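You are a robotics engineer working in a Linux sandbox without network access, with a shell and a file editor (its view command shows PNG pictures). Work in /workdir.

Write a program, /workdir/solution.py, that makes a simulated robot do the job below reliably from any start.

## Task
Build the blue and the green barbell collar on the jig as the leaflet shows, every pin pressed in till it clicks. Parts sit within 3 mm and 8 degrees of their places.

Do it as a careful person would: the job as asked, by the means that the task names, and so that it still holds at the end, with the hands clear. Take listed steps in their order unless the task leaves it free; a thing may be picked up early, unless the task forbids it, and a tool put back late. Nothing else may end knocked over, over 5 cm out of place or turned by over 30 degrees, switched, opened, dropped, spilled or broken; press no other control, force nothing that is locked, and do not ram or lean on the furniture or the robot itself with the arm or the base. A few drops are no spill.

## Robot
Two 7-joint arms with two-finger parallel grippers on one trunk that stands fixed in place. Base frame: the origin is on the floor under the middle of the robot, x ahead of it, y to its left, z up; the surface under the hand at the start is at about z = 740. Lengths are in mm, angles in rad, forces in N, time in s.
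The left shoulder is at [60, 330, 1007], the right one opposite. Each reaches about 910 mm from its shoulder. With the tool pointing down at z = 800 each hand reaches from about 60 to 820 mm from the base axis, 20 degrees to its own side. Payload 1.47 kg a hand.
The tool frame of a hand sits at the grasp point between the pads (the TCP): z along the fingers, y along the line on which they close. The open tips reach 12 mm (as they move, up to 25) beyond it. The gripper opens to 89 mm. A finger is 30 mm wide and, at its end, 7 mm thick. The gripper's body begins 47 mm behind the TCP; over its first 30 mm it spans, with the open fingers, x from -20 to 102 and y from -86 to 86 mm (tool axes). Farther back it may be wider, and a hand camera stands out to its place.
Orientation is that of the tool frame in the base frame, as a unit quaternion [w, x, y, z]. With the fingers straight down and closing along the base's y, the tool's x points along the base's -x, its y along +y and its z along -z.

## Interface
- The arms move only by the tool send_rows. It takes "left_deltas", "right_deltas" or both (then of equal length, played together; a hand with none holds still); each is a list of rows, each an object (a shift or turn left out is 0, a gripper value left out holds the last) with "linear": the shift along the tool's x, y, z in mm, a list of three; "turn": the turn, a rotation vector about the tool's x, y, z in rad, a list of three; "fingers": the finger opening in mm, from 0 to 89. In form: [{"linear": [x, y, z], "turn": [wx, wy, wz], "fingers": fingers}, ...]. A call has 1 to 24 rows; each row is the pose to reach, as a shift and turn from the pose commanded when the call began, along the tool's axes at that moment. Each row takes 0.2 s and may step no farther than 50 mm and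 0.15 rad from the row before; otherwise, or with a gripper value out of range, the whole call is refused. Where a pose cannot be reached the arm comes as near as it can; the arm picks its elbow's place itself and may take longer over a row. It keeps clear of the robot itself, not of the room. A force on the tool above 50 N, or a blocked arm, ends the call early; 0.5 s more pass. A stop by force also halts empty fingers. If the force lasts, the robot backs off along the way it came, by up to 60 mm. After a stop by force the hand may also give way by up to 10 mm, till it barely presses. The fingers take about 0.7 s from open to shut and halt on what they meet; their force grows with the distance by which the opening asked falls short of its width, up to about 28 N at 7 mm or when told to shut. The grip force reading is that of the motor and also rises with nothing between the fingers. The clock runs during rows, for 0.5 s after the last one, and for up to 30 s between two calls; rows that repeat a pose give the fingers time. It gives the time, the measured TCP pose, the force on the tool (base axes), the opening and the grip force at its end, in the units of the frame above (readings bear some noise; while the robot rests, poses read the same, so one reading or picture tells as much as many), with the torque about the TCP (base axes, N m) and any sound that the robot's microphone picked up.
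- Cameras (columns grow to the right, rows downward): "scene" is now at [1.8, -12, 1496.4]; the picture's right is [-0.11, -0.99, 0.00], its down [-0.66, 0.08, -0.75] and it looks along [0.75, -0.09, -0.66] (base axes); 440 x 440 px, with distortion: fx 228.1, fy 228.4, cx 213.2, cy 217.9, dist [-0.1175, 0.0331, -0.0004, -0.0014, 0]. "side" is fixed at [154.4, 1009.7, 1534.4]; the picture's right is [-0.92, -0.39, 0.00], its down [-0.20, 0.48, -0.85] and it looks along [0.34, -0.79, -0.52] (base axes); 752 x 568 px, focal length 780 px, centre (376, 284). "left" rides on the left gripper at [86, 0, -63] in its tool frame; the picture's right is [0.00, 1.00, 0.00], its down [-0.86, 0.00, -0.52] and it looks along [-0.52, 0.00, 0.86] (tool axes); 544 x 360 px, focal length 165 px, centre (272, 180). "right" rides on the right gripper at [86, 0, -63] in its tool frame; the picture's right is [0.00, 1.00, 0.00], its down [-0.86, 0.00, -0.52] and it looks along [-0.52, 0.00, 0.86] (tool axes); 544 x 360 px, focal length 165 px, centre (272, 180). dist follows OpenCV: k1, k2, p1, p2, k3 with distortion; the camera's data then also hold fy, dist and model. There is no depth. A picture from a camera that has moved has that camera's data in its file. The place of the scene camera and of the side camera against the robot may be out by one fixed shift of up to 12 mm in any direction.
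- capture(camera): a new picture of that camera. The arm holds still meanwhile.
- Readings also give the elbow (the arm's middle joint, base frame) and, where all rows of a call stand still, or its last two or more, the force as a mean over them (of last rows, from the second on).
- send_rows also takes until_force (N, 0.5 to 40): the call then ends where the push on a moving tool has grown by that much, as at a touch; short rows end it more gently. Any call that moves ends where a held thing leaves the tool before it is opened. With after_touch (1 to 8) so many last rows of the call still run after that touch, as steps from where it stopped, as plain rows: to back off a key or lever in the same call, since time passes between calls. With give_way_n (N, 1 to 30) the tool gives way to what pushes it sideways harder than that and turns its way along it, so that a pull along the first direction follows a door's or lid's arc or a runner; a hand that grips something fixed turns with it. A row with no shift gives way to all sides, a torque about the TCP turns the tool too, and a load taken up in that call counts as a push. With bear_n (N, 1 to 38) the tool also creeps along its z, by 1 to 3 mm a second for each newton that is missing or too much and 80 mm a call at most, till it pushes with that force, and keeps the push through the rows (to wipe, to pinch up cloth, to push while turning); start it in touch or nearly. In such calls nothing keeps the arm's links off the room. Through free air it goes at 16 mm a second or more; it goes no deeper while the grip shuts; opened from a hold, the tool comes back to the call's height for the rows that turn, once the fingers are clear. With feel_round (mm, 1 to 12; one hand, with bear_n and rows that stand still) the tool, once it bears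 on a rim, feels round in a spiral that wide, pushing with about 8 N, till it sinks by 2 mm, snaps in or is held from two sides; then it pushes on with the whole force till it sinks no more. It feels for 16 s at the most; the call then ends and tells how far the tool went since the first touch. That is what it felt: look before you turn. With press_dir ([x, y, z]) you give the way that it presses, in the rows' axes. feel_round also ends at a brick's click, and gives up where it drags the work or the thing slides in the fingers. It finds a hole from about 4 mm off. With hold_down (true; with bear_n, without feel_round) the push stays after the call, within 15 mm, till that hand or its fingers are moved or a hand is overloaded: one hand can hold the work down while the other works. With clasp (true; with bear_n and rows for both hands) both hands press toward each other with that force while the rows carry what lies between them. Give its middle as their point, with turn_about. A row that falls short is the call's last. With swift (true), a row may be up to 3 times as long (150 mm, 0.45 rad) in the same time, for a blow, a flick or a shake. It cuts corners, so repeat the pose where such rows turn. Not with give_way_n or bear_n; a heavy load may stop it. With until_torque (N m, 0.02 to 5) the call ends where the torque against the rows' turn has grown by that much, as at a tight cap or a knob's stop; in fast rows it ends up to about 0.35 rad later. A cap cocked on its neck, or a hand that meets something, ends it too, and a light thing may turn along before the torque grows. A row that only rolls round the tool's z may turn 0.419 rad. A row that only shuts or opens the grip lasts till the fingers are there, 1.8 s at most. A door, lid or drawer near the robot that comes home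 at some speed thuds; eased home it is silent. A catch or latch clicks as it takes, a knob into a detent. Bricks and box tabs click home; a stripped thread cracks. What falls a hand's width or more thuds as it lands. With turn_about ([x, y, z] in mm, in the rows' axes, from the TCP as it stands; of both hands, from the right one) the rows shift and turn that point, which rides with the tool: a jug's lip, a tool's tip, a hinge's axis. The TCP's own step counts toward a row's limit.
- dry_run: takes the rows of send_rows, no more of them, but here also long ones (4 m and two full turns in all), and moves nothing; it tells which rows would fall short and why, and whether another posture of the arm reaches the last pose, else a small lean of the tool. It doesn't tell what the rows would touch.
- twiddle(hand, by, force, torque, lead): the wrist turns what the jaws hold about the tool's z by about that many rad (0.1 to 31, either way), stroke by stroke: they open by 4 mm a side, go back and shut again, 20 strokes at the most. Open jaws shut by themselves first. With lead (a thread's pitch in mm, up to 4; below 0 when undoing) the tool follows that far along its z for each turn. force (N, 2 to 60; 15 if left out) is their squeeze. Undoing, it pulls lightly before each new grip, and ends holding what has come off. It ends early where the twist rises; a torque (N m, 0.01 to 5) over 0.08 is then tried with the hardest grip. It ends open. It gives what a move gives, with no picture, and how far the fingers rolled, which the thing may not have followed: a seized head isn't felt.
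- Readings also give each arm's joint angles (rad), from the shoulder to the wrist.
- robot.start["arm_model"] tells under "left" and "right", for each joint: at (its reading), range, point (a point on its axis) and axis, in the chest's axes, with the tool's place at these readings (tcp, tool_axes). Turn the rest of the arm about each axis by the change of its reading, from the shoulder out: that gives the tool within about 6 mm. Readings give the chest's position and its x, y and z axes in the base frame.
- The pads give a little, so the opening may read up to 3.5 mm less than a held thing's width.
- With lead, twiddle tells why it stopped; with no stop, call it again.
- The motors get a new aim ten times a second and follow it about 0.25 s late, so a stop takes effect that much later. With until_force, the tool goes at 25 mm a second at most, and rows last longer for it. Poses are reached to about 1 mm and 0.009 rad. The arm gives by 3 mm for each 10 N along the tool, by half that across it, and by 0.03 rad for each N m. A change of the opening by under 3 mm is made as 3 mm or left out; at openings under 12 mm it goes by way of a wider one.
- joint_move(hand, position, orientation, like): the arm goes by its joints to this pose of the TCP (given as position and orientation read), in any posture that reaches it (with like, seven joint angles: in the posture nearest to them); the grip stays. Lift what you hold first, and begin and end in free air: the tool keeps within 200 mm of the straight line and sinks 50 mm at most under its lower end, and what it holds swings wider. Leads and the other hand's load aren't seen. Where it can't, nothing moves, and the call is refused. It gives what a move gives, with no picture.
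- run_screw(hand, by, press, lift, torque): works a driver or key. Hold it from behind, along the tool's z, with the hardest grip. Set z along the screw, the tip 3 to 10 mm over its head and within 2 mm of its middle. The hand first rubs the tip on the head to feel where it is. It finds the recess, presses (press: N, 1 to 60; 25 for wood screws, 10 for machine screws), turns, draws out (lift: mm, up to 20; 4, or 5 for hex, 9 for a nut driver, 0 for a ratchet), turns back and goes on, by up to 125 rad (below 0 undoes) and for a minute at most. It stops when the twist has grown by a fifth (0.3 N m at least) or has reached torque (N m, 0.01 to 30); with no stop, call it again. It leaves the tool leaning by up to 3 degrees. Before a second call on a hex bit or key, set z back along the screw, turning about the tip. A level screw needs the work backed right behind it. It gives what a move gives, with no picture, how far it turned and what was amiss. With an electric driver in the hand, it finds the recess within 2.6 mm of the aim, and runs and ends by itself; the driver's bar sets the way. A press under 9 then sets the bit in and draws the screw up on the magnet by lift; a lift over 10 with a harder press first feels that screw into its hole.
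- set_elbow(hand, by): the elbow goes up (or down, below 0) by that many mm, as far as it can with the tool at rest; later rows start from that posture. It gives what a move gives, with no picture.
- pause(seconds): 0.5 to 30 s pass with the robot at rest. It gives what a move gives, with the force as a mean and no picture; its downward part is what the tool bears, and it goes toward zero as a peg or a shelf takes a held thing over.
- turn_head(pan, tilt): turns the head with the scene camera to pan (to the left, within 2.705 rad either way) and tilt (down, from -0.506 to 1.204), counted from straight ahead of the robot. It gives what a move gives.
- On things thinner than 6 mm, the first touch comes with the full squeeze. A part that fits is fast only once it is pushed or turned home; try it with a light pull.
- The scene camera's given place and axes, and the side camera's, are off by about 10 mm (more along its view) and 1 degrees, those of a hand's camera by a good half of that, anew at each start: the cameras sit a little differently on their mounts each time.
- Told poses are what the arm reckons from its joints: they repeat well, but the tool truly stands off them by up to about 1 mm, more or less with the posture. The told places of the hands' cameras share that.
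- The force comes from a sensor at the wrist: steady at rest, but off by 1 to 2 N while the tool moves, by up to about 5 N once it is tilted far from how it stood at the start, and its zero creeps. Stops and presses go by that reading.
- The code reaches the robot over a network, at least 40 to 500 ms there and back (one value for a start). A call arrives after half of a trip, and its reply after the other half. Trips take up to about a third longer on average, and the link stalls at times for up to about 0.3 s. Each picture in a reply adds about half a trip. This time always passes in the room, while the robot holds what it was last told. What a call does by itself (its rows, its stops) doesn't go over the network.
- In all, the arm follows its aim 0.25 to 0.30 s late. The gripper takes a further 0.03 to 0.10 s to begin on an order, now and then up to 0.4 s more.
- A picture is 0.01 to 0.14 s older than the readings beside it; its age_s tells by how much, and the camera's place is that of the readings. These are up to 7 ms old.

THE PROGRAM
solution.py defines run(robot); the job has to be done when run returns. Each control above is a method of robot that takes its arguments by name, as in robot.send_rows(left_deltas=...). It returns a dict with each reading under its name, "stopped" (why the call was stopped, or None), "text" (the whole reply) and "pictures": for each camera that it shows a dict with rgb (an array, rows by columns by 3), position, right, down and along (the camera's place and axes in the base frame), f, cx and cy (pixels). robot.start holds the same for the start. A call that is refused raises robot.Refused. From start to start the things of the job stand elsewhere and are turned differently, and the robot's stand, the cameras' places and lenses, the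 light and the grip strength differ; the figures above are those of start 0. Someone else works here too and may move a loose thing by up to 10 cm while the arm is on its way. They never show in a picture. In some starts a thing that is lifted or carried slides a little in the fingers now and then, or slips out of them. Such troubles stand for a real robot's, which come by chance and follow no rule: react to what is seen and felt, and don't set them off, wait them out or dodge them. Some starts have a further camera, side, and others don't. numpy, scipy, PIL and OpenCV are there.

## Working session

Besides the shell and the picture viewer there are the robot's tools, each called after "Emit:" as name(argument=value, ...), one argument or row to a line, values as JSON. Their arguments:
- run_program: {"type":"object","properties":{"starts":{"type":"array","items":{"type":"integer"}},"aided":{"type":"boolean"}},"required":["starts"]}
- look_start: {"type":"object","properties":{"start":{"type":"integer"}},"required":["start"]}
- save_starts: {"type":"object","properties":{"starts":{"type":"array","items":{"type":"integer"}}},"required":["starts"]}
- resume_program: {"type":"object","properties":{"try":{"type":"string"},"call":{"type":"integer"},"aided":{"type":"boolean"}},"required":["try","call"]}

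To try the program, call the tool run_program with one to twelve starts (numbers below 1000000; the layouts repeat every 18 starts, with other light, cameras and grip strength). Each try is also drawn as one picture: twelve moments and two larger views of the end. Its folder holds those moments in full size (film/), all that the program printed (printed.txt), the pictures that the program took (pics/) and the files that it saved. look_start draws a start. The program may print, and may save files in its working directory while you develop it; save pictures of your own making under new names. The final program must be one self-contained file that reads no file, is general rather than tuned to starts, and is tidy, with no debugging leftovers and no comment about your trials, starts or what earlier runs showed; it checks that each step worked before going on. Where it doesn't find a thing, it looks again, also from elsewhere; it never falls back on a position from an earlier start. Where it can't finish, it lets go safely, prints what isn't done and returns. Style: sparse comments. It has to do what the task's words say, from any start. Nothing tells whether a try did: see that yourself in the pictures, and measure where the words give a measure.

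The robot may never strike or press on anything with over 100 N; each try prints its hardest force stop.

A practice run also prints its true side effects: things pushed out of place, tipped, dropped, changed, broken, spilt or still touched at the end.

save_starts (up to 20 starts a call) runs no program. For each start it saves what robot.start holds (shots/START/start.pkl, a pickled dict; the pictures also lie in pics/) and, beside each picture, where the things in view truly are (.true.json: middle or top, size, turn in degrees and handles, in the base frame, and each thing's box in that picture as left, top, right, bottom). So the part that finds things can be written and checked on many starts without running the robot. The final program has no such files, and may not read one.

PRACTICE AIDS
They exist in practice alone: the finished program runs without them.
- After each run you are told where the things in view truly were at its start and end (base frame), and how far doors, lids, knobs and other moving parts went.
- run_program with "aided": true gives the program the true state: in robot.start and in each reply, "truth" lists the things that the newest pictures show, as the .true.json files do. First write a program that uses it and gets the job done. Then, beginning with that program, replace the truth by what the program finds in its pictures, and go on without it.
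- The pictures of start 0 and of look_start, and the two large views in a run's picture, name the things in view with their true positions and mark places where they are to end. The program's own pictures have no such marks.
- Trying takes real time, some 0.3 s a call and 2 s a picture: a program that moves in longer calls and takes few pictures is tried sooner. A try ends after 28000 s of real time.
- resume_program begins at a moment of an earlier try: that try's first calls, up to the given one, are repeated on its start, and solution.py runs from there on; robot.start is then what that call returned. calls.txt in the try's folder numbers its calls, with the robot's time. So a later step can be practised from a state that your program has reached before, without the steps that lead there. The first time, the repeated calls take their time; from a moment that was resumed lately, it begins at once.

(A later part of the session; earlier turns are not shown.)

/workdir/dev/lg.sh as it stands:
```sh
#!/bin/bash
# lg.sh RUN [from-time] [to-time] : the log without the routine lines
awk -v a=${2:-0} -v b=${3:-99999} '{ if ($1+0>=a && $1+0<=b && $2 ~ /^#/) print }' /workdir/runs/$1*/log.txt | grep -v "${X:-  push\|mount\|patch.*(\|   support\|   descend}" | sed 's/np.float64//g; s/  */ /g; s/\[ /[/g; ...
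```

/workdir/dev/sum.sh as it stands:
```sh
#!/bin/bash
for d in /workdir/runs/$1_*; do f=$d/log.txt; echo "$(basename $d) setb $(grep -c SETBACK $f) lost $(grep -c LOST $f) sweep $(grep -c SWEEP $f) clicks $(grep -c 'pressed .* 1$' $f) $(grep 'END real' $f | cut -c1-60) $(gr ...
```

Emit:
run_program(
  starts=[9,14,15,17,19,20,22,25,26,29],
  aided=true,
)

```text
start 9: the program ran to its end; ended at 8863 s after 5058 calls; force stops 0; side effects: none; picture: runs/022_start9/film.png
truly, at the start (base frame, mm): hinge jaw middle [577.0, 77.0, 760.0], turned 90.0 degrees; catch jaw middle [478.0, 200.0, 760.0], turned 142.0 degrees; lever jaw middle [677.0, 191.0, 760.0], turned 166.0 degrees; locking lever middle [851.0, 311.0, 750.0], turned 33.0 degrees; rubber pad middle [487.0, 112.0, 760.0], turned 0.0 degrees; rubber pad middle [487.0, 66.0, 760.0], turned 0.0 degrees; rubber pad middle [487.0, 20.0, 760.0], turned 0.0 degrees; hinge jaw middle [689.0, -186.0, 760.0], turned -27.0 degrees; catch jaw middle [588.0, -247.0, 760.0], turned -11.0 degrees; lever jaw middle [575.0, -362.0, 760.0], turned 34.0 degrees; locking lever middle [488.0, -210.0, 750.0], turned 63.0 degrees; rubber pad middle [487.0, -26.0, 760.0], turned 0.0 degrees; rubber pad middle [487.0, -72.0, 760.0], turned 0.0 degrees; rubber pad middle [487.0, -118.0, 760.0], turned 0.0 degrees; hinge pin middle [726.0, 321.0, 745.0], turned -64.0 degrees; hinge pin middle [577.0, -77.0, 745.0], turned 125.0 degrees
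truly, at the end (base frame, mm): hinge jaw middle [701.0, 67.0, 770.0], turned -90.0 degrees; catch jaw middle [663.0, 91.0, 770.0], turned -90.0 degrees; lever jaw middle [663.0, 44.0, 770.0], turned -90.0 degrees; locking lever middle [640.0, 85.0, 780.0], turned -89.0 degrees; rubber pad middle [705.0, 67.0, 770.0], turned 0.0 degrees; rubber pad middle [542.0, -171.0, 744.0], turned -92.0 degrees; rubber pad middle [623.0, 115.0, 770.0], turned 128.0 degrees; hinge jaw middle [701.0, -73.0, 770.0], turned -90.0 degrees; catch jaw middle [662.0, -49.0, 770.0], turned -90.0 degrees; lever jaw middle [662.0, -96.0, 770.0], turned -90.0 degrees; locking lever middle [639.0, -55.0, 780.0], turned -90.0 degrees; rubber pad middle [662.0, 93.0, 770.0], turned 115.0 degrees; rubber pad middle [662.0, 41.0, 770.0], turned -117.0 degrees; rubber pad middle [704.0, -73.0, 770.0], turned 0.0 degrees; hinge pin middle [696.0, -109.0, 778.0], turned -172.0 degrees; hinge pin middle [630.0, 50.0, 779.0], turned -175.0 degrees

start 14: the program ran to its end; ended at 4188 s after 2623 calls; force stops 0; side effects: none; picture: runs/022_start14/film.png
truly, at the start (base frame, mm): hinge jaw middle [648.0, 204.0, 760.0], turned 87.0 degrees; catch jaw middle [451.0, 322.0, 760.0], turned -91.0 degrees; lever jaw middle [577.0, 389.0, 760.0], turned -94.0 degrees; locking lever middle [756.0, 341.0, 750.0], turned -44.0 degrees; rubber pad middle [387.0, 162.0, 760.0], turned 0.0 degrees; rubber pad middle [387.0, 116.0, 760.0], turned 0.0 degrees; rubber pad middle [387.0, 70.0, 760.0], turned 0.0 degrees; hinge jaw middle [476.0, -81.0, 760.0], turned -98.0 degrees; catch jaw middle [599.0, -148.0, 760.0], turned 86.0 degrees; lever jaw middle [450.0, -303.0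, 760.0], turned -79.0 degrees; locking lever middle [386.0, -188.0, 750.0], turned -161.0 degrees; rubber pad middle [387.0, 24.0, 760.0], turned 0.0 degrees; rubber pad middle [387.0, -22.0, 760.0], turned 0.0 degrees; rubber pad middle [387.0, -68.0, 760.0], turned 0.0 degrees; hinge pin middle [579.0, -100.0, 745.0], turned 6.0 degrees; hinge pin middle [474.0, 62.0, 745.0], turned -164.0 degrees
truly, at the end (base frame, mm): hinge jaw middle [601.0, 117.0, 770.0], turned -90.0 degrees; catch jaw middle [563.0, 140.0, 770.0], turned -90.0 degrees; lever jaw middle [550.0, 263.0, 752.0], turned 126.0 degrees; locking lever middle [756.0, 341.0, 750.0], turned -44.0 degrees; rubber pad middle [387.0, 162.0, 760.0], turned 0.0 degrees; rubber pad middle [387.0, 116.0, 760.0], turned 0.0 degrees; rubber pad middle [387.0, 70.0, 760.0], turned 0.0 degrees; hinge jaw middle [601.0, -23.0, 770.0], turned -90.0 degrees; catch jaw middle [563.0, 1.0, 770.0], turned -90.0 degrees; lever jaw middle [450.0, -303.0, 760.0], turned -79.0 degrees; locking lever middle [386.0, -188.0, 750.0], turned -161.0 degrees; rubber pad middle [387.0, 24.0, 760.0], turned 0.0 degrees; rubber pad middle [387.0, -22.0, 760.0], turned 0.0 degrees; rubber pad middle [387.0, -68.0, 760.0], turned 0.0 degrees; hinge pin middle [579.0, -100.0, 745.0], turned 6.0 degrees; hinge pin middle [474.0, 62.0, 745.0], turned -164.0 degrees
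Stopped: no part for it is in sight and in reach. Not done: lever jaw of the blue collar,

start 15: the program ran to its end; ended at 4272 s after 2774 calls; force stops 0; side effects: none; picture: runs/022_start15/film.png
truly, at the start (base frame, mm): hinge jaw middle [645.0, 310.0, 760.0], turned -80.0 degrees; catch jaw middle [598.0, 211.0, 760.0], turned 114.0 degrees; lever jaw middle [539.0, 339.0, 760.0], turned -95.0 degrees; locking lever middle [383.0, 360.0, 750.0], turned -42.0 degrees; rubber pad middle [387.0, 112.0, 760.0], turned 0.0 degrees; rubber pad middle [387.0, 66.0, 760.0], turned 0.0 degrees; rubber pad middle [387.0, 20.0, 760.0], turned 0.0 degrees; hinge jaw middle [456.0, -215.0, 760.0], turned -110.0 degrees; catch jaw middle [639.0, -176.0, 760.0], turned 91.0 degrees; lever jaw middle [537.0, -279.0, 760.0], turned -156.0 degrees; locking lever middle [380.0, -345.0, 750.0], turned 144.0 degrees; rubber pad middle [387.0, -26.0, 760.0], turned 0.0 degrees; rubber pad middle [387.0, -72.0, 760.0], turned 0.0 degrees; rubber pad middle [387.0, -118.0, 760.0], turned 0.0 degrees; hinge pin middle [335.0, 26.0, 745.0], turned 24.0 degrees; hinge pin middle [504.0, 198.0, 745.0], turned 57.0 degrees
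truly, at the end (base frame, mm): hinge jaw middle [601.0, 67.0, 770.0], turned -90.0 degrees; catch jaw middle [563.0, 91.0, 770.0], turned -90.0 degrees; lever jaw middle [563.0, 44.0, 770.0], turned -90.0 degrees; locking lever middle [540.0, 85.0, 780.0], turned -90.0 degrees; rubber pad middle [562.0, 41.0, 770.0], turned -117.0 degrees; rubber pad middle [605.0, 68.0, 770.0], turned 0.0 degrees; rubber pad middle [561.0, 94.0, 770.0], turned 117.0 degrees; hinge jaw middle [601.0, -73.0, 770.0], turned -90.0 degrees; catch jaw middle [563.0, -49.0, 770.0], turned -90.0 degrees; lever jaw middle [563.0, -96.0, 770.0], turned -90.0 degrees; locking lever middle [540.0, -55.0, 780.0], turned -90.0 degrees; rubber pad middle [562.0, -99.0, 770.0], turned -117.0 degrees; rubber pad middle [605.0, -73.0, 770.0], turned -1.0 degrees; rubber pad middle [562.0, -46.0, 770.0], turned 117.0 degrees; hinge pin middle [596.0, 31.0, 779.0], turned -88.0 degrees; hinge pin middle [529.0, -89.0, 778.0], turned -138.0 degrees

start 17: the program ran to its end; ended at 4731 s after 2472 calls; force stops 0; side effects: none; picture: runs/022_start17/film.png
truly, at the start (base frame, mm): hinge jaw middle [682.0, 228.0, 760.0], turned -6.0 degrees; catch jaw middle [584.0, 155.0, 760.0], turned -8.0 degrees; lever jaw middle [434.0, 227.0, 760.0], turned -87.0 degrees; locking lever middle [494.0, 128.0, 750.0], turned 146.0 degrees; rubber pad middle [337.0, 62.0, 760.0], turned 0.0 degrees; rubber pad middle [337.0, 16.0, 760.0], turned 0.0 degrees; rubber pad middle [337.0, -30.0, 760.0], turned 0.0 degrees; hinge jaw middle [534.0, -319.0, 760.0], turned 168.0 degrees; catch jaw middle [328.0, -221.0, 760.0], turned -88.0 degrees; lever jaw middle [661.0, -381.0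, 760.0], turned 116.0 degrees; locking lever middle [477.0, -235.0, 750.0], turned -4.0 degrees; rubber pad middle [337.0, -76.0, 760.0], turned 0.0 degrees; rubber pad middle [337.0, -122.0, 760.0], turned 0.0 degrees; rubber pad middle [337.0, -168.0, 760.0], turned 0.0 degrees; hinge pin middle [611.0, -69.0, 745.0], turned 68.0 degrees; hinge pin middle [418.0, 124.0, 745.0], turned 62.0 degrees
truly, at the end (base frame, mm): hinge jaw middle [551.0, 17.0, 770.0], turned -90.0 degrees; catch jaw middle [513.0, 40.0, 770.0], turned -90.0 degrees; lever jaw middle [512.0, -6.0, 770.0], turned -90.0 degrees; locking lever middle [489.0, 35.0, 780.0], turned -90.0 degrees; rubber pad middle [511.0, -9.0, 770.0], turned -117.0 degrees; rubber pad middle [555.0, 17.0, 770.0], turned 0.0 degrees; rubber pad middle [512.0, 43.0, 770.0], turned 117.0 degrees; hinge jaw middle [551.0, -123.0, 770.0], turned -90.0 degrees; catch jaw middle [513.0, -100.0, 770.0], turned -90.0 degrees; lever jaw middle [513.0, -146.0, 770.0], turned -90.0 degrees; locking lever middle [489.0, -105.0, 780.0], turned -90.0 degrees; rubber pad middle [512.0, -149.0, 770.0], turned -117.0 degrees; rubber pad middle [554.0, -123.0, 770.0], turned -2.0 degrees; rubber pad middle [511.0, -97.0, 770.0], turned 115.0 degrees; hinge pin middle [479.0, -140.0, 778.0], turned -139.0 degrees; hinge pin middle [479.0, 1.0, 778.0], turned 133.0 degrees

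start 19: the program ran to its end; ended at 5475 s after 3684 calls; force stops 0; side effects: none; picture: runs/022_start19/film.png
truly, at the start (base frame, mm): hinge jaw middle [715.0, 119.0, 760.0], turned 76.0 degrees; catch jaw middle [623.0, 103.0, 760.0], turned -127.0 degrees; lever jaw middle [492.0, 144.0, 760.0], turned -30.0 degrees; locking lever middle [541.0, 250.0, 750.0], turned 0.0 degrees; rubber pad middle [487.0, 12.0, 760.0], turned 0.0 degrees; rubber pad middle [487.0, -34.0, 760.0], turned 0.0 degrees; rubber pad middle [487.0, -80.0, 760.0], turned 0.0 degrees; hinge jaw middle [565.0, -367.0, 760.0], turned -144.0 degrees; catch jaw middle [795.0, -462.0, 760.0], turned -147.0 degrees; lever jaw middle [750.0, -347.0, 760.0], turned 55.0 degrees; locking lever middle [615.0, -461.0, 750.0], turned -177.0 degrees; rubber pad middle [487.0, -126.0, 760.0], turned 0.0 degrees; rubber pad middle [487.0, -172.0, 760.0], turned 0.0 degrees; rubber pad middle [487.0, -218.0, 760.0], turned 0.0 degrees; hinge pin middle [670.0, -260.0, 745.0], turned 40.0 degrees; hinge pin middle [687.0, 244.0, 745.0], turned 78.0 degrees
truly, at the end (base frame, mm): hinge jaw middle [701.0, -33.0, 770.0], turned -90.0 degrees; catch jaw middle [663.0, -9.0, 770.0], turned -90.0 degrees; lever jaw middle [663.0, -56.0, 770.0], turned -90.0 degrees; locking lever middle [640.0, -15.0, 780.0], turned -90.0 degrees; rubber pad middle [705.0, -33.0, 770.0], turned 1.0 degrees; rubber pad middle [673.0, -34.0, 774.0], turned 179.0 degrees; rubber pad middle [662.0, -7.0, 770.0], turned 116.0 degrees; hinge jaw middle [701.0, -173.0, 770.0], turned -90.0 degrees; catch jaw middle [663.0, -149.0, 770.0], turned -90.0 degrees; lever jaw middle [662.0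, -196.0, 770.0], turned -90.0 degrees; locking lever middle [639.0, -155.0, 780.0], turned -89.0 degrees; rubber pad middle [632.0, -93.0, 754.0], turned 83.0 degrees; rubber pad middle [662.0, -59.0, 770.0], turned -118.0 degrees; rubber pad middle [705.0, -172.0, 770.0], turned 0.0 degrees; hinge pin middle [629.0, -49.0, 778.0], turned 102.0 degrees; hinge pin middle [696.0, -69.0, 778.0], turned 107.0 degrees

start 20: the program ran to its end; ended at 5210 s after 3202 calls; force stops 0; side effects: none; picture: runs/022_start20/film.png
truly, at the start (base frame, mm): hinge jaw middle [616.0, 286.0, 760.0], turned -101.0 degrees; catch jaw middle [454.0, 421.0, 760.0], turned -178.0 degrees; lever jaw middle [736.0, 409.0, 760.0], turned 135.0 degrees; locking lever middle [527.0, 282.0, 750.0], turned 173.0 degrees; rubber pad middle [437.0, 162.0, 760.0], turned 0.0 degrees; rubber pad middle [437.0, 116.0, 760.0], turned 0.0 degrees; rubber pad middle [437.0, 70.0, 760.0], turned 0.0 degrees; hinge jaw middle [487.0, -225.0, 760.0], turned -23.0 degrees; catch jaw middle [626.0, -295.0, 760.0], turned -133.0 degrees; lever jaw middle [731.0, -242.0, 760.0], turned 163.0 degrees; locking lever middle [432.0, -136.0, 750.0], turned 156.0 degrees; rubber pad middle [437.0, 24.0, 760.0], turned 0.0 degrees; rubber pad middle [437.0, -22.0, 760.0], turned 0.0 degrees; rubber pad middle [437.0, -68.0, 760.0], turned 0.0 degrees; hinge pin middle [596.0, 396.0, 745.0], turned -169.0 degrees; hinge pin middle [430.0, 276.0, 745.0], turned 133.0 degrees
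truly, at the end (base frame, mm): hinge jaw middle [651.0, 117.0, 770.0], turned -90.0 degrees; catch jaw middle [613.0, 141.0, 770.0], turned -90.0 degrees; lever jaw middle [612.0, 94.0, 770.0], turned -90.0 degrees; locking lever middle [589.0, 135.0, 780.0], turned -90.0 degrees; rubber pad middle [452.0, 224.0, 744.0], turned 36.0 degrees; rubber pad middle [654.0, 118.0, 770.0], turned 0.0 degrees; rubber pad middle [612.0, 144.0, 770.0], turned 117.0 degrees; hinge jaw middle [651.0, -23.0, 770.0], turned -90.0 degrees; catch jaw middle [613.0, 0.0, 770.0], turned -90.0 degrees; lever jaw middle [612.0, -46.0, 770.0], turned -90.0 degrees; locking lever middle [590.0, -5.0, 780.0], turned -90.0 degrees; rubber pad middle [612.0, 91.0, 770.0], turned -117.0 degrees; rubber pad middle [616.0, -44.0, 788.0], turned -93.0 degrees; rubber pad middle [654.0, -23.0, 770.0], turned 3.0 degrees; hinge pin middle [579.0, -40.0, 778.0], turned -150.0 degrees; hinge pin middle [646.0, 81.0, 779.0], turned -135.0 degrees

start 22: the program ran to its end; ended at 3889 s after 1973 calls; force stops 0; side effects: none; picture: runs/022_start22/film.png
truly, at the start (base frame, mm): hinge jaw middle [639.0, 221.0, 760.0], turned 88.0 degrees; catch jaw middle [471.0, 181.0, 760.0], turned -73.0 degrees; lever jaw middle [636.0, 320.0, 760.0], turned 88.0 degrees; locking lever middle [421.0, 305.0, 750.0], turned 35.0 degrees; rubber pad middle [387.0, 62.0, 760.0], turned 0.0 degrees; rubber pad middle [387.0, 16.0, 760.0], turned 0.0 degrees; rubber pad middle [387.0, -30.0, 760.0], turned 0.0 degrees; hinge jaw middle [657.0, -130.0, 760.0], turned 72.0 degrees; catch jaw middle [604.0, -238.0, 760.0], turned -80.0 degrees; lever jaw middle [468.0, -336.0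, 760.0], turned 7.0 degrees; locking lever middle [306.0, -357.0, 750.0], turned 105.0 degrees; rubber pad middle [387.0, -76.0, 760.0], turned 0.0 degrees; rubber pad middle [387.0, -122.0, 760.0], turned 0.0 degrees; rubber pad middle [387.0, -168.0, 760.0], turned 0.0 degrees; hinge pin middle [668.0, -35.0, 745.0], turned -31.0 degrees; hinge pin middle [356.0, 144.0, 745.0], turned -165.0 degrees
truly, at the end (base frame, mm): hinge jaw middle [601.0, 17.0, 770.0], turned -90.0 degrees; catch jaw middle [563.0, 40.0, 770.0], turned -91.0 degrees; lever jaw middle [639.0, 227.0, 752.0], turned -93.0 degrees; locking lever middle [421.0, 305.0, 750.0], turned 35.0 degrees; rubber pad middle [387.0, 62.0, 760.0], turned 0.0 degrees; rubber pad middle [387.0, 16.0, 760.0], turned 0.0 degrees; rubber pad middle [387.0, -30.0, 760.0], turned 0.0 degrees; hinge jaw middle [601.0, -123.0, 770.0], turned -90.0 degrees; catch jaw middle [563.0, -99.0, 770.0], turned -90.0 degrees; lever jaw middle [468.0, -336.0, 760.0], turned 7.0 degrees; locking lever middle [306.0, -357.0, 750.0], turned 105.0 degrees; rubber pad middle [387.0, -76.0, 760.0], turned 0.0 degrees; rubber pad middle [387.0, -122.0, 760.0], turned 0.0 degrees; rubber pad middle [387.0, -168.0, 760.0], turned 0.0 degrees; hinge pin middle [677.0, -346.0, 745.0], turned 129.0 degrees; hinge pin middle [356.0, 144.0, 745.0], turned -165.0 degrees
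Stopped: no part for it is in sight and in reach. Not done: lever jaw of the blue collar,

start 25: the program ran to its end; ended at 4422 s after 2757 calls; force stops 0; side effects: none; picture: runs/022_start25/film.png
truly, at the start (base frame, mm): hinge jaw middle [682.0, 255.0, 760.0], turned -178.0 degrees; catch jaw middle [678.0, 175.0, 760.0], turned 32.0 degrees; lever jaw middle [746.0, 344.0, 760.0], turned -56.0 degrees; locking lever middle [620.0, 340.0, 750.0], turned 119.0 degrees; rubber pad middle [487.0, 112.0, 760.0], turned 0.0 degrees; rubber pad middle [487.0, 66.0, 760.0], turned 0.0 degrees; rubber pad middle [487.0, 20.0, 760.0], turned 0.0 degrees; hinge jaw middle [673.0, -238.0, 760.0], turned -134.0 degrees; catch jaw middle [798.0, -380.0, 760.0], turned 89.0 degrees; lever jaw middle [575.0, -164.0, 760.0], turned -168.0 degrees; locking lever middle [600.0, -337.0, 750.0], turned 175.0 degrees; rubber pad middle [487.0, -26.0, 760.0], turned 0.0 degrees; rubber pad middle [487.0, -72.0, 760.0], turned 0.0 degrees; rubber pad middle [487.0, -118.0, 760.0], turned 0.0 degrees; hinge pin middle [831.0, 243.0, 745.0], turned 149.0 degrees; hinge pin middle [715.0, -155.0, 745.0], turned -109.0 degrees
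truly, at the end (base frame, mm): hinge jaw middle [701.0, 67.0, 770.0], turned -90.0 degrees; catch jaw middle [662.0, 90.0, 770.0], turned -90.0 degrees; lever jaw middle [662.0, 44.0, 770.0], turned -90.0 degrees; locking lever middle [639.0, 85.0, 780.0], turned -89.0 degrees; rubber pad middle [661.0, 93.0, 770.0], turned 117.0 degrees; rubber pad middle [704.0, 68.0, 770.0], turned -1.0 degrees; rubber pad middle [615.0, 7.0, 754.0], turned 96.0 degrees; hinge jaw middle [701.0, -72.0, 770.0], turned -90.0 degrees; catch jaw middle [663.0, -49.0, 770.0], turned -90.0 degrees; lever jaw middle [663.0, -96.0, 770.0], turned -90.0 degrees; locking lever middle [640.0, -55.0, 780.0], turned -90.0 degrees; rubber pad middle [662.0, 41.0, 770.0], turned -117.0 degrees; rubber pad middle [704.0, -72.0, 770.0], turned -2.0 degrees; rubber pad middle [662.0, -46.0, 770.0], turned 117.0 degrees; hinge pin middle [629.0, -90.0, 779.0], turned 156.0 degrees; hinge pin middle [696.0, 31.0, 778.0], turned 80.0 degrees

start 26: the program ran to its end; ended at 6838 s after 3504 calls; force stops 0; side effects: none; picture: runs/022_start26/film.png
truly, at the start (base frame, mm): hinge jaw middle [673.0, 180.0, 760.0], turned -46.0 degrees; catch jaw middle [580.0, 103.0, 760.0], turned 27.0 degrees; lever jaw middle [554.0, 219.0, 760.0], turned -69.0 degrees; locking lever middle [448.0, 133.0, 750.0], turned 132.0 degrees; rubber pad middle [387.0, 12.0, 760.0], turned 0.0 degrees; rubber pad middle [387.0, -34.0, 760.0], turned 0.0 degrees; rubber pad middle [387.0, -80.0, 760.0], turned 0.0 degrees; hinge jaw middle [505.0, -299.0, 760.0], turned 52.0 degrees; catch jaw middle [355.0, -435.0, 760.0], turned -7.0 degrees; lever jaw middle [433.0, -421.0, 760.0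], turned 164.0 degrees; locking lever middle [370.0, -299.0, 750.0], turned -33.0 degrees; rubber pad middle [387.0, -126.0, 760.0], turned 0.0 degrees; rubber pad middle [387.0, -172.0, 760.0], turned 0.0 degrees; rubber pad middle [387.0, -218.0, 760.0], turned 0.0 degrees; hinge pin middle [493.0, 38.0, 745.0], turned -101.0 degrees; hinge pin middle [665.0, -172.0, 745.0], turned 57.0 degrees
truly, at the end (base frame, mm): hinge jaw middle [601.0, -33.0, 770.0], turned -90.0 degrees; catch jaw middle [563.0, -9.0, 770.0], turned -90.0 degrees; lever jaw middle [563.0, -57.0, 770.0], turned -90.0 degrees; locking lever middle [540.0, -15.0, 780.0], turned -90.0 degrees; rubber pad middle [562.0, -6.0, 770.0], turned 117.0 degrees; rubber pad middle [604.0, -33.0, 770.0], turned 2.0 degrees; rubber pad middle [494.0, -68.0, 753.0], turned 0.0 degrees; hinge jaw middle [601.0, -173.0, 770.0], turned -90.0 degrees; catch jaw middle [563.0, -149.0, 770.0], turned -90.0 degrees; lever jaw middle [563.0, -196.0, 770.0], turned -90.0 degrees; locking lever middle [540.0, -155.0, 780.0], turned -90.0 degrees; rubber pad middle [562.0, -59.0, 770.0], turned -116.0 degrees; rubber pad middle [605.0, -173.0, 770.0], turned 1.0 degrees; rubber pad middle [486.0, -193.0, 750.0], turned 0.0 degrees; hinge pin middle [596.0, -69.0, 779.0], turned -85.0 degrees; hinge pin middle [529.0, -50.0, 778.0], turned -160.0 degrees

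start 29: the program ran to its end; ended at 3660 s after 2222 calls; force stops 0; side effects: none; picture: runs/022_start29/film.png
truly, at the start (base frame, mm): hinge jaw middle [517.0, 387.0, 760.0], turned -33.0 degrees; catch jaw middle [731.0, 332.0, 760.0], turned 153.0 degrees; lever jaw middle [595.0, 242.0, 760.0], turned 169.0 degrees; locking lever middle [487.0, 234.0, 750.0], turned 46.0 degrees; rubber pad middle [387.0, 162.0, 760.0], turned 0.0 degrees; rubber pad middle [387.0, 116.0, 760.0], turned 0.0 degrees; rubber pad middle [387.0, 70.0, 760.0], turned 0.0 degrees; hinge jaw middle [670.0, -239.0, 760.0], turned 150.0 degrees; catch jaw middle [543.0, -157.0, 760.0], turned 93.0 degrees; lever jaw middle [506.0, -251.0, 760.0], turned 174.0 degrees; locking lever middle [449.0, -364.0, 750.0], turned -104.0 degrees; rubber pad middle [387.0, 24.0, 760.0], turned 0.0 degrees; rubber pad middle [387.0, -22.0, 760.0], turned 0.0 degrees; rubber pad middle [387.0, -68.0, 760.0], turned 0.0 degrees; hinge pin middle [531.0, 317.0, 745.0], turned 85.0 degrees; hinge pin middle [587.0, 354.0, 745.0], turned -166.0 degrees
truly, at the end (base frame, mm): hinge jaw middle [601.0, 118.0, 770.0], turned -90.0 degrees; catch jaw middle [563.0, 141.0, 770.0], turned -90.0 degrees; lever jaw middle [563.0, 94.0, 770.0], turned -89.0 degrees; locking lever middle [487.0, 234.0, 750.0], turned 46.0 degrees; rubber pad middle [387.0, 162.0, 760.0], turned 0.0 degrees; rubber pad middle [387.0, 116.0, 760.0], turned 0.0 degrees; rubber pad middle [387.0, 70.0, 760.0], turned 0.0 degrees; hinge jaw middle [601.0, -23.0, 770.0], turned -90.0 degrees; catch jaw middle [563.0, 1.0, 770.0], turned -90.0 degrees; lever jaw middle [395.0, -232.0, 752.0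], turned 79.0 degrees; locking lever middle [449.0, -364.0, 750.0], turned -104.0 degrees; rubber pad middle [387.0, 24.0, 760.0], turned 0.0 degrees; rubber pad middle [387.0, -22.0, 760.0], turned 0.0 degrees; rubber pad middle [387.0, -68.0, 760.0], turned 0.0 degrees; hinge pin middle [531.0, 317.0, 745.0], turned 85.0 degrees; hinge pin middle [587.0, 354.0, 745.0], turned -166.0 degrees
Stopped: no part for it is in sight and in reach. Not done: lever jaw of the green collar,
```

```bash
cd /workdir; dev/sum.sh 022 | cut -c1-110; for s in 9 14 15 17 19 20 22 25 26 29; do echo "== $s"; grep "INJECT\|SKIP\|LOST\|TASK" runs/022_start$s/log.txt | python -c "
import sys,re
out=[];t0=0;cur=None
for l in sys.stdin:
    t=int(l.split()[0])
    if 'TASK' in l:
        if cur: out.append(cur+' %ds'%(t-t0))
        cur=None;t0=t;k=l.split('TASK')[1].split()[0]
    elif 'INJECT' in l: cur='T%s@%d %s %s'%(k,t,l.split('INJECT')[1].split(' of')[0].strip(),re.sub(r'\.\d*','',re.sub(' +',' ',l[l.index('['):].strip())))
    elif 'SKIP' in l: cur=(cur or 'T%s'%k)+' SKIP'
    elif 'LOST' in l and not cur: cur='T%s@%d real-slip'%(k,t)
if cur: out.append(cur+' END')
print('; '.join(out))"; done
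```

```text
022_start14 setb 2 lost 2 sweep 0 clicks 0 4187 #2623 END real 3454.3 rss 349 4177 #2620 PRINT Stopped: no par
022_start15 setb 9 lost 7 sweep 2 clicks 6 4272 #2774 END real 3857.65 rss 350 
022_start17 setb 10 lost 6 sweep 2 clicks 6 4731 #2472 END real 3818.93 rss 349 
022_start19 setb 33 lost 5 sweep 3 clicks 6 5475 #3684 END real 4817.18 rss 351 
022_start20 setb 10 lost 6 sweep 6 clicks 6 5210 #3202 END real 4602.9 rss 351 
022_start22 setb 1 lost 1 sweep 0 clicks 0 3889 #1973 END real 2920.73 rss 349 3878 #1970 PRINT Stopped: no pa
022_start25 setb 6 lost 5 sweep 5 clicks 5 4422 #2757 END real 3924.33 rss 347 
022_start26 setb 6 lost 5 sweep 2 clicks 5 6838 #3504 END real 5489.01 rss 350 
022_start29 setb 7 lost 7 sweep 0 clicks 0 3660 #2222 END real 2837.31 rss 350 3649 #2219 PRINT Stopped: no pa
022_start9 setb 12 lost 4 sweep 9 clicks 6 8863 #5058 END real 7509.77 rss 350 
== 9
T12@1735 pin [ 223 -129 71] 169s; T14@2097 pad [ -68 -170 116] 430s; T15@2519 pad [-73 -65 118] 542s; T18@5017 pad [ 172 -174 88] SKIP 3136s; T19 SKIP END
== 14
T2@320 catch jaw [-150 -47 103] 267s; T4@654 lever jaw [-218 -14 107] END
== 15
T8@768 pin [ 126 -102 92] 206s; T11@1240 pin [-174 -90 109] 195s; T12@2233 pin [-142 -85 98] 242s; T14@2761 pad [ -68 -141 116] 290s; T15@3045 pad [-109 -134 107] 418s; T16@3473 pad [ 15 -167 117] 120s; T19@3817 pad [ 85 -30 116] END
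== 17
T9@1502 pin [-138 -44 104] 232s; T12@1986 pin [232 -78 100 ] 353s; T15@2577 pad [-107 -128 107] 763s; T16@3338 pad [-23 -67 115] 178s; T18@3593 pad [ 82 -106 109] 366s
== 19
T-1@268 pin [61 59 80] 125s; T10@1735 pin [-137 4 110] 167s; T12@2148 pin [-194 -159 69] 333s; T13@2468 pin [155 -62 86] 241s; T16@2880 pad [-33 -41 116] 181s; T18 SKIP 1321s; T19 SKIP END
== 20
T-1@214 pin [-125 53 82] 57s; T3@411 real-slip 590s; T4@991 real-slip 146s; T10@1693 pin [-218 -125 79] 176s; T15@2340 real-slip 420s; T17@2822 pad [ 70 -16 115] 390s; T18 SKIP 1038s; T19 SKIP END
== 22
T4@674 lever jaw [-275 57 107] END
== 25
T-1@254 pin [-158 8 71] 89s; T9@1000 pin [ 165 -105 102] 158s; T11@1314 pin [ 43 -79 92] 299s; T12@1796 pin [163 -75 102] 354s; T13 SKIP 907s; T16@2952 pad [-38 -63 116] 406s; T19 SKIP END
== 26
T9@1166 pin [-187 -114 102] 274s; T11@1503 pin [-267 -97 74] 203s; T12@1756 pin [-51 -23 96] 402s; T13 SKIP 856s; T16@3081 pad [-34 -90 115] 387s; T18@3518 pad [ 82 -109 107] SKIP 1872s; T19 SKIP END
== 29
T-1@248 real-slip 71s; T3@457 catch jaw [ 90 -19 103] 361s; T5@882 lever jaw [231 -54 104] END
```

```bash
cd /workdir && W=150 dev/lg.sh 022_start14 654 900 | head -24;  W=150 dev/lg.sh 022_start22 674 900 | head -14; W=150 dev/lg.sh 022_start29 882 1300 | head -40
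```

```text
 654 #425 INJECT lever jaw of the blue collar 0.28 [-218. -14.5 107.6]
 658 #427 SETBACK injected
 658 #428 LOST lever jaw [562.3 266.1 856.9] 0.0 S27
 675 #440 clump [554.9 195.7 759.] 55005.43
 675 #440 clump [600.3 182.9 756.6] 652.98
 699 #453 clump [556.1 195.1 757.2] 56169.34
 699 #453 resting 0.12 [557.2 196.9 757.7] [0.9 -0.4 -0.] S28
 699 #453 leaning 0.35 [553.8 196. 760.3] [0.9 -0.3 -0.2] S29
 699 #453 leaning 0.36 [553.2 196.2 760.4] [0.9 -0.3 -0.2] S30
 732 #466 clump [554.1 194.7 757.1] 58458.75
 732 #466 clump [500.4 207.3 745.6] 1499.08
 755 #479 clump [554.6 195.9 756.6] 57426.88
 755 #479 resting 0.12 [560.2 194.1 758.2] [0.9 -0.4 0.] S31
 755 #479 leaning 0.45 [553.8 196. 761.] [0.9 -0.3 -0.2] S32
 755 #479 leaning 0.45 [553.8 196. 761.] [0.9 -0.3 -0.2] S33
 790 #492 clump [556.1 195.6 757.2] 54958.8
 790 #492 clump [604.2 180.1 752.7] 1489.95
 805 #501 collar hinge jaw of the blue collar 0.91 0.74 [-0.2 -0. 0.4] [-0.2 0.2 0.1]
 805 #501 collar catch jaw of the blue collar 0.88 0.73 [-0.2 -0.5 0.4] [0.1 -0. -0.]
 805 #501 S34
 816 #509 collar hinge jaw of the green collar 0.92 0.89 [0.5 0.1 0.4] [-0.3 0.2 0.3]
 816 #509 collar catch jaw of the green collar 0.88 0.62 [0.4 -0.2 0.2] [0.2 -0. 0.1]
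 816 #509 S35
 834 #521 clump [554.6 195.5 758.5] 55961.48
 674 #377 INJECT lever jaw of the blue collar 0.05 [-275.9 57.9 107.8]
 677 #379 SETBACK injected
 677 #380 LOST lever jaw [633.1 222.7 857.4] 0.0 S21
 703 #393 clump [634.6 338.3 755.4] 56746.17
 703 #393 clump [592.3 360. 745.1] 1224.92
 731 #407 clump [632.4 340.3 755.3] 51902.97
 731 #407 resting 0.71 [633.9 338.9 753.9] [0.9 -0.4 -0.] S22
 751 #416 collar hinge jaw of the blue collar 0.91 0.48 [-0. -0.1 0.4] [0.1 -0.1 0.1]
 751 #416 collar catch jaw of the blue collar 0.87 0.75 [0.2 -0.2 0.1] [0.6 -0. -0.3]
 751 #416 S23
 774 #427 collar hinge jaw of the green collar 0.87 0.71 [0.1 -0.2 0.5] [0.1 -0.2 -0.]
 774 #427 collar catch jaw of the green collar 0.88 0.66 [-0.1 0.3 0.4] [0.2 -0.3 -0.2]
 774 #427 S24
 787 #433 PLAN lever jaw of the blue collar left 12.96 False opening 55.5 lean 13.98 65.0
 882 #547 INJECT lever jaw of the green collar 0.32 [231.1 -54.3 104.1]
 885 #549 SETBACK injected
 885 #550 LOST lever jaw [521.1 -183. 853.9] 0.0 S36
 901 #562 clump [418.2 -224.3 754.9] 59211.33
 925 #575 clump [418.4 -224.7 753.] 48470.58
 925 #575 resting 0.71 [418. -222.8 753.5] [0.9 -0.4 0.] S37
 949 #588 collar hinge jaw of the blue collar 0.75 1.06 [-0.1 0.2 0.6] [-0.1 0.4 -0.5]
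 949 #588 collar catch jaw of the blue collar 0.76 0.73 [0.1 0.3 0.] [0.7 0.1 -0.2]
 949 #588 collar lever jaw of the blue collar 0.84 1.32 [0.4 0.2 0.9] [0.3 0.7 0.5]
 949 #588 S38
 962 #596 collar hinge jaw of the green collar 0.79 1.12 [-0. -0.1 0.7] [-0.2 0.5 0.3]
 962 #596 collar catch jaw of the green collar 0.78 0.77 [0.3 0.4 0.1] [0.6 -0.1 -0.1]
 962 #596 S39
 977 #601 PLAN lever jaw of the green collar right 12.04 False opening 55.5 lean 46.02 60.0
 982 #605 relocate lever jaw 0.95 217 [418. -223.6 753.5] S40
 996 #614 grip lever jaw gap 40.0 width 39.5 miss [-0.1 -0.3 1.] [-2.9 1.8 2.5]
 997 #616 bring in [20. 0. 0.]
1000 #617 deliver 11.04 False
1012 #624 put down -0.1 False S41
1043 #642 clump [401.5 -235.1 753.7] 51046.99
1043 #642 resting 0.69 [401.8 -236.8 753.1] [0.9 -0.4 0.] S42
1043 #642 leaning 0.69 [401.8 -236.7 753.1] [0.9 -0.4 0.] S43
1043 #644 PLAN lever jaw of the green collar right 13.49 False opening 55.5 lean 46.02 60.0
1058 #648 relocate lever jaw 0.89 219 [401.9 -236.3 753.1] S44
1071 #656 grip lever jaw gap 40.0 width 39.5 miss [0.3 0.3 -0.4] [1.9 2. -2.]
1072 #658 bring in [40. 0. 0.]
1075 #659 deliver 11.0 False
1083 #665 put down 0.2 False S45
1113 #683 clump [403.4 -231. 753.8] 51032.71
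1113 #683 resting 0.77 [403.7 -232.7 753.6] [0.9 -0.4 -0.] S46
1113 #685 PLAN lever jaw of the green collar right 13.47 False opening 55.5 lean 46.02 60.0
1128 #689 relocate lever jaw 0.93 219 [403.8 -232.1 753.6] S47
1136 #694 grip lever jaw gap 40.0 width 39.5 miss [-0.3 0.3 0.1] [1.7 2.2 -2.2]
1137 #696 bring in [40. 0. 0.]
1140 #697 deliver 11.02 False
1148 #703 put down 0.2 False S48
1178 #721 clump [397.2 -225.6 753.5] 52279.36
1202 #734 clump [397.9 -226.5 753.2] 49013.02
1202 #734 resting 0.7 [397.8 -228.1 753.7] [0.9 -0.4 -0.] S49
1202 #736 PLAN lever jaw of the green collar right 12.33 False opening 55.5 lean 46.02 60.0
```

```bash
cd /workdir && wc -l src/*.py && ls && ls tries | tail -15
```

```text
    94 src/a_geo.py
   230 src/b_shapes.py
   330 src/c_vision.py
   203 src/d_arm.py
    75 src/e_room.py
   236 src/f_bench.py
   332 src/g_plan.py
   252 src/h_scout.py
   493 src/i_job.py
  2245 total
bak
dev
pics
runs
shots
solution.py
src
start0
vls: cannot access 'tries': No such file or directory
```

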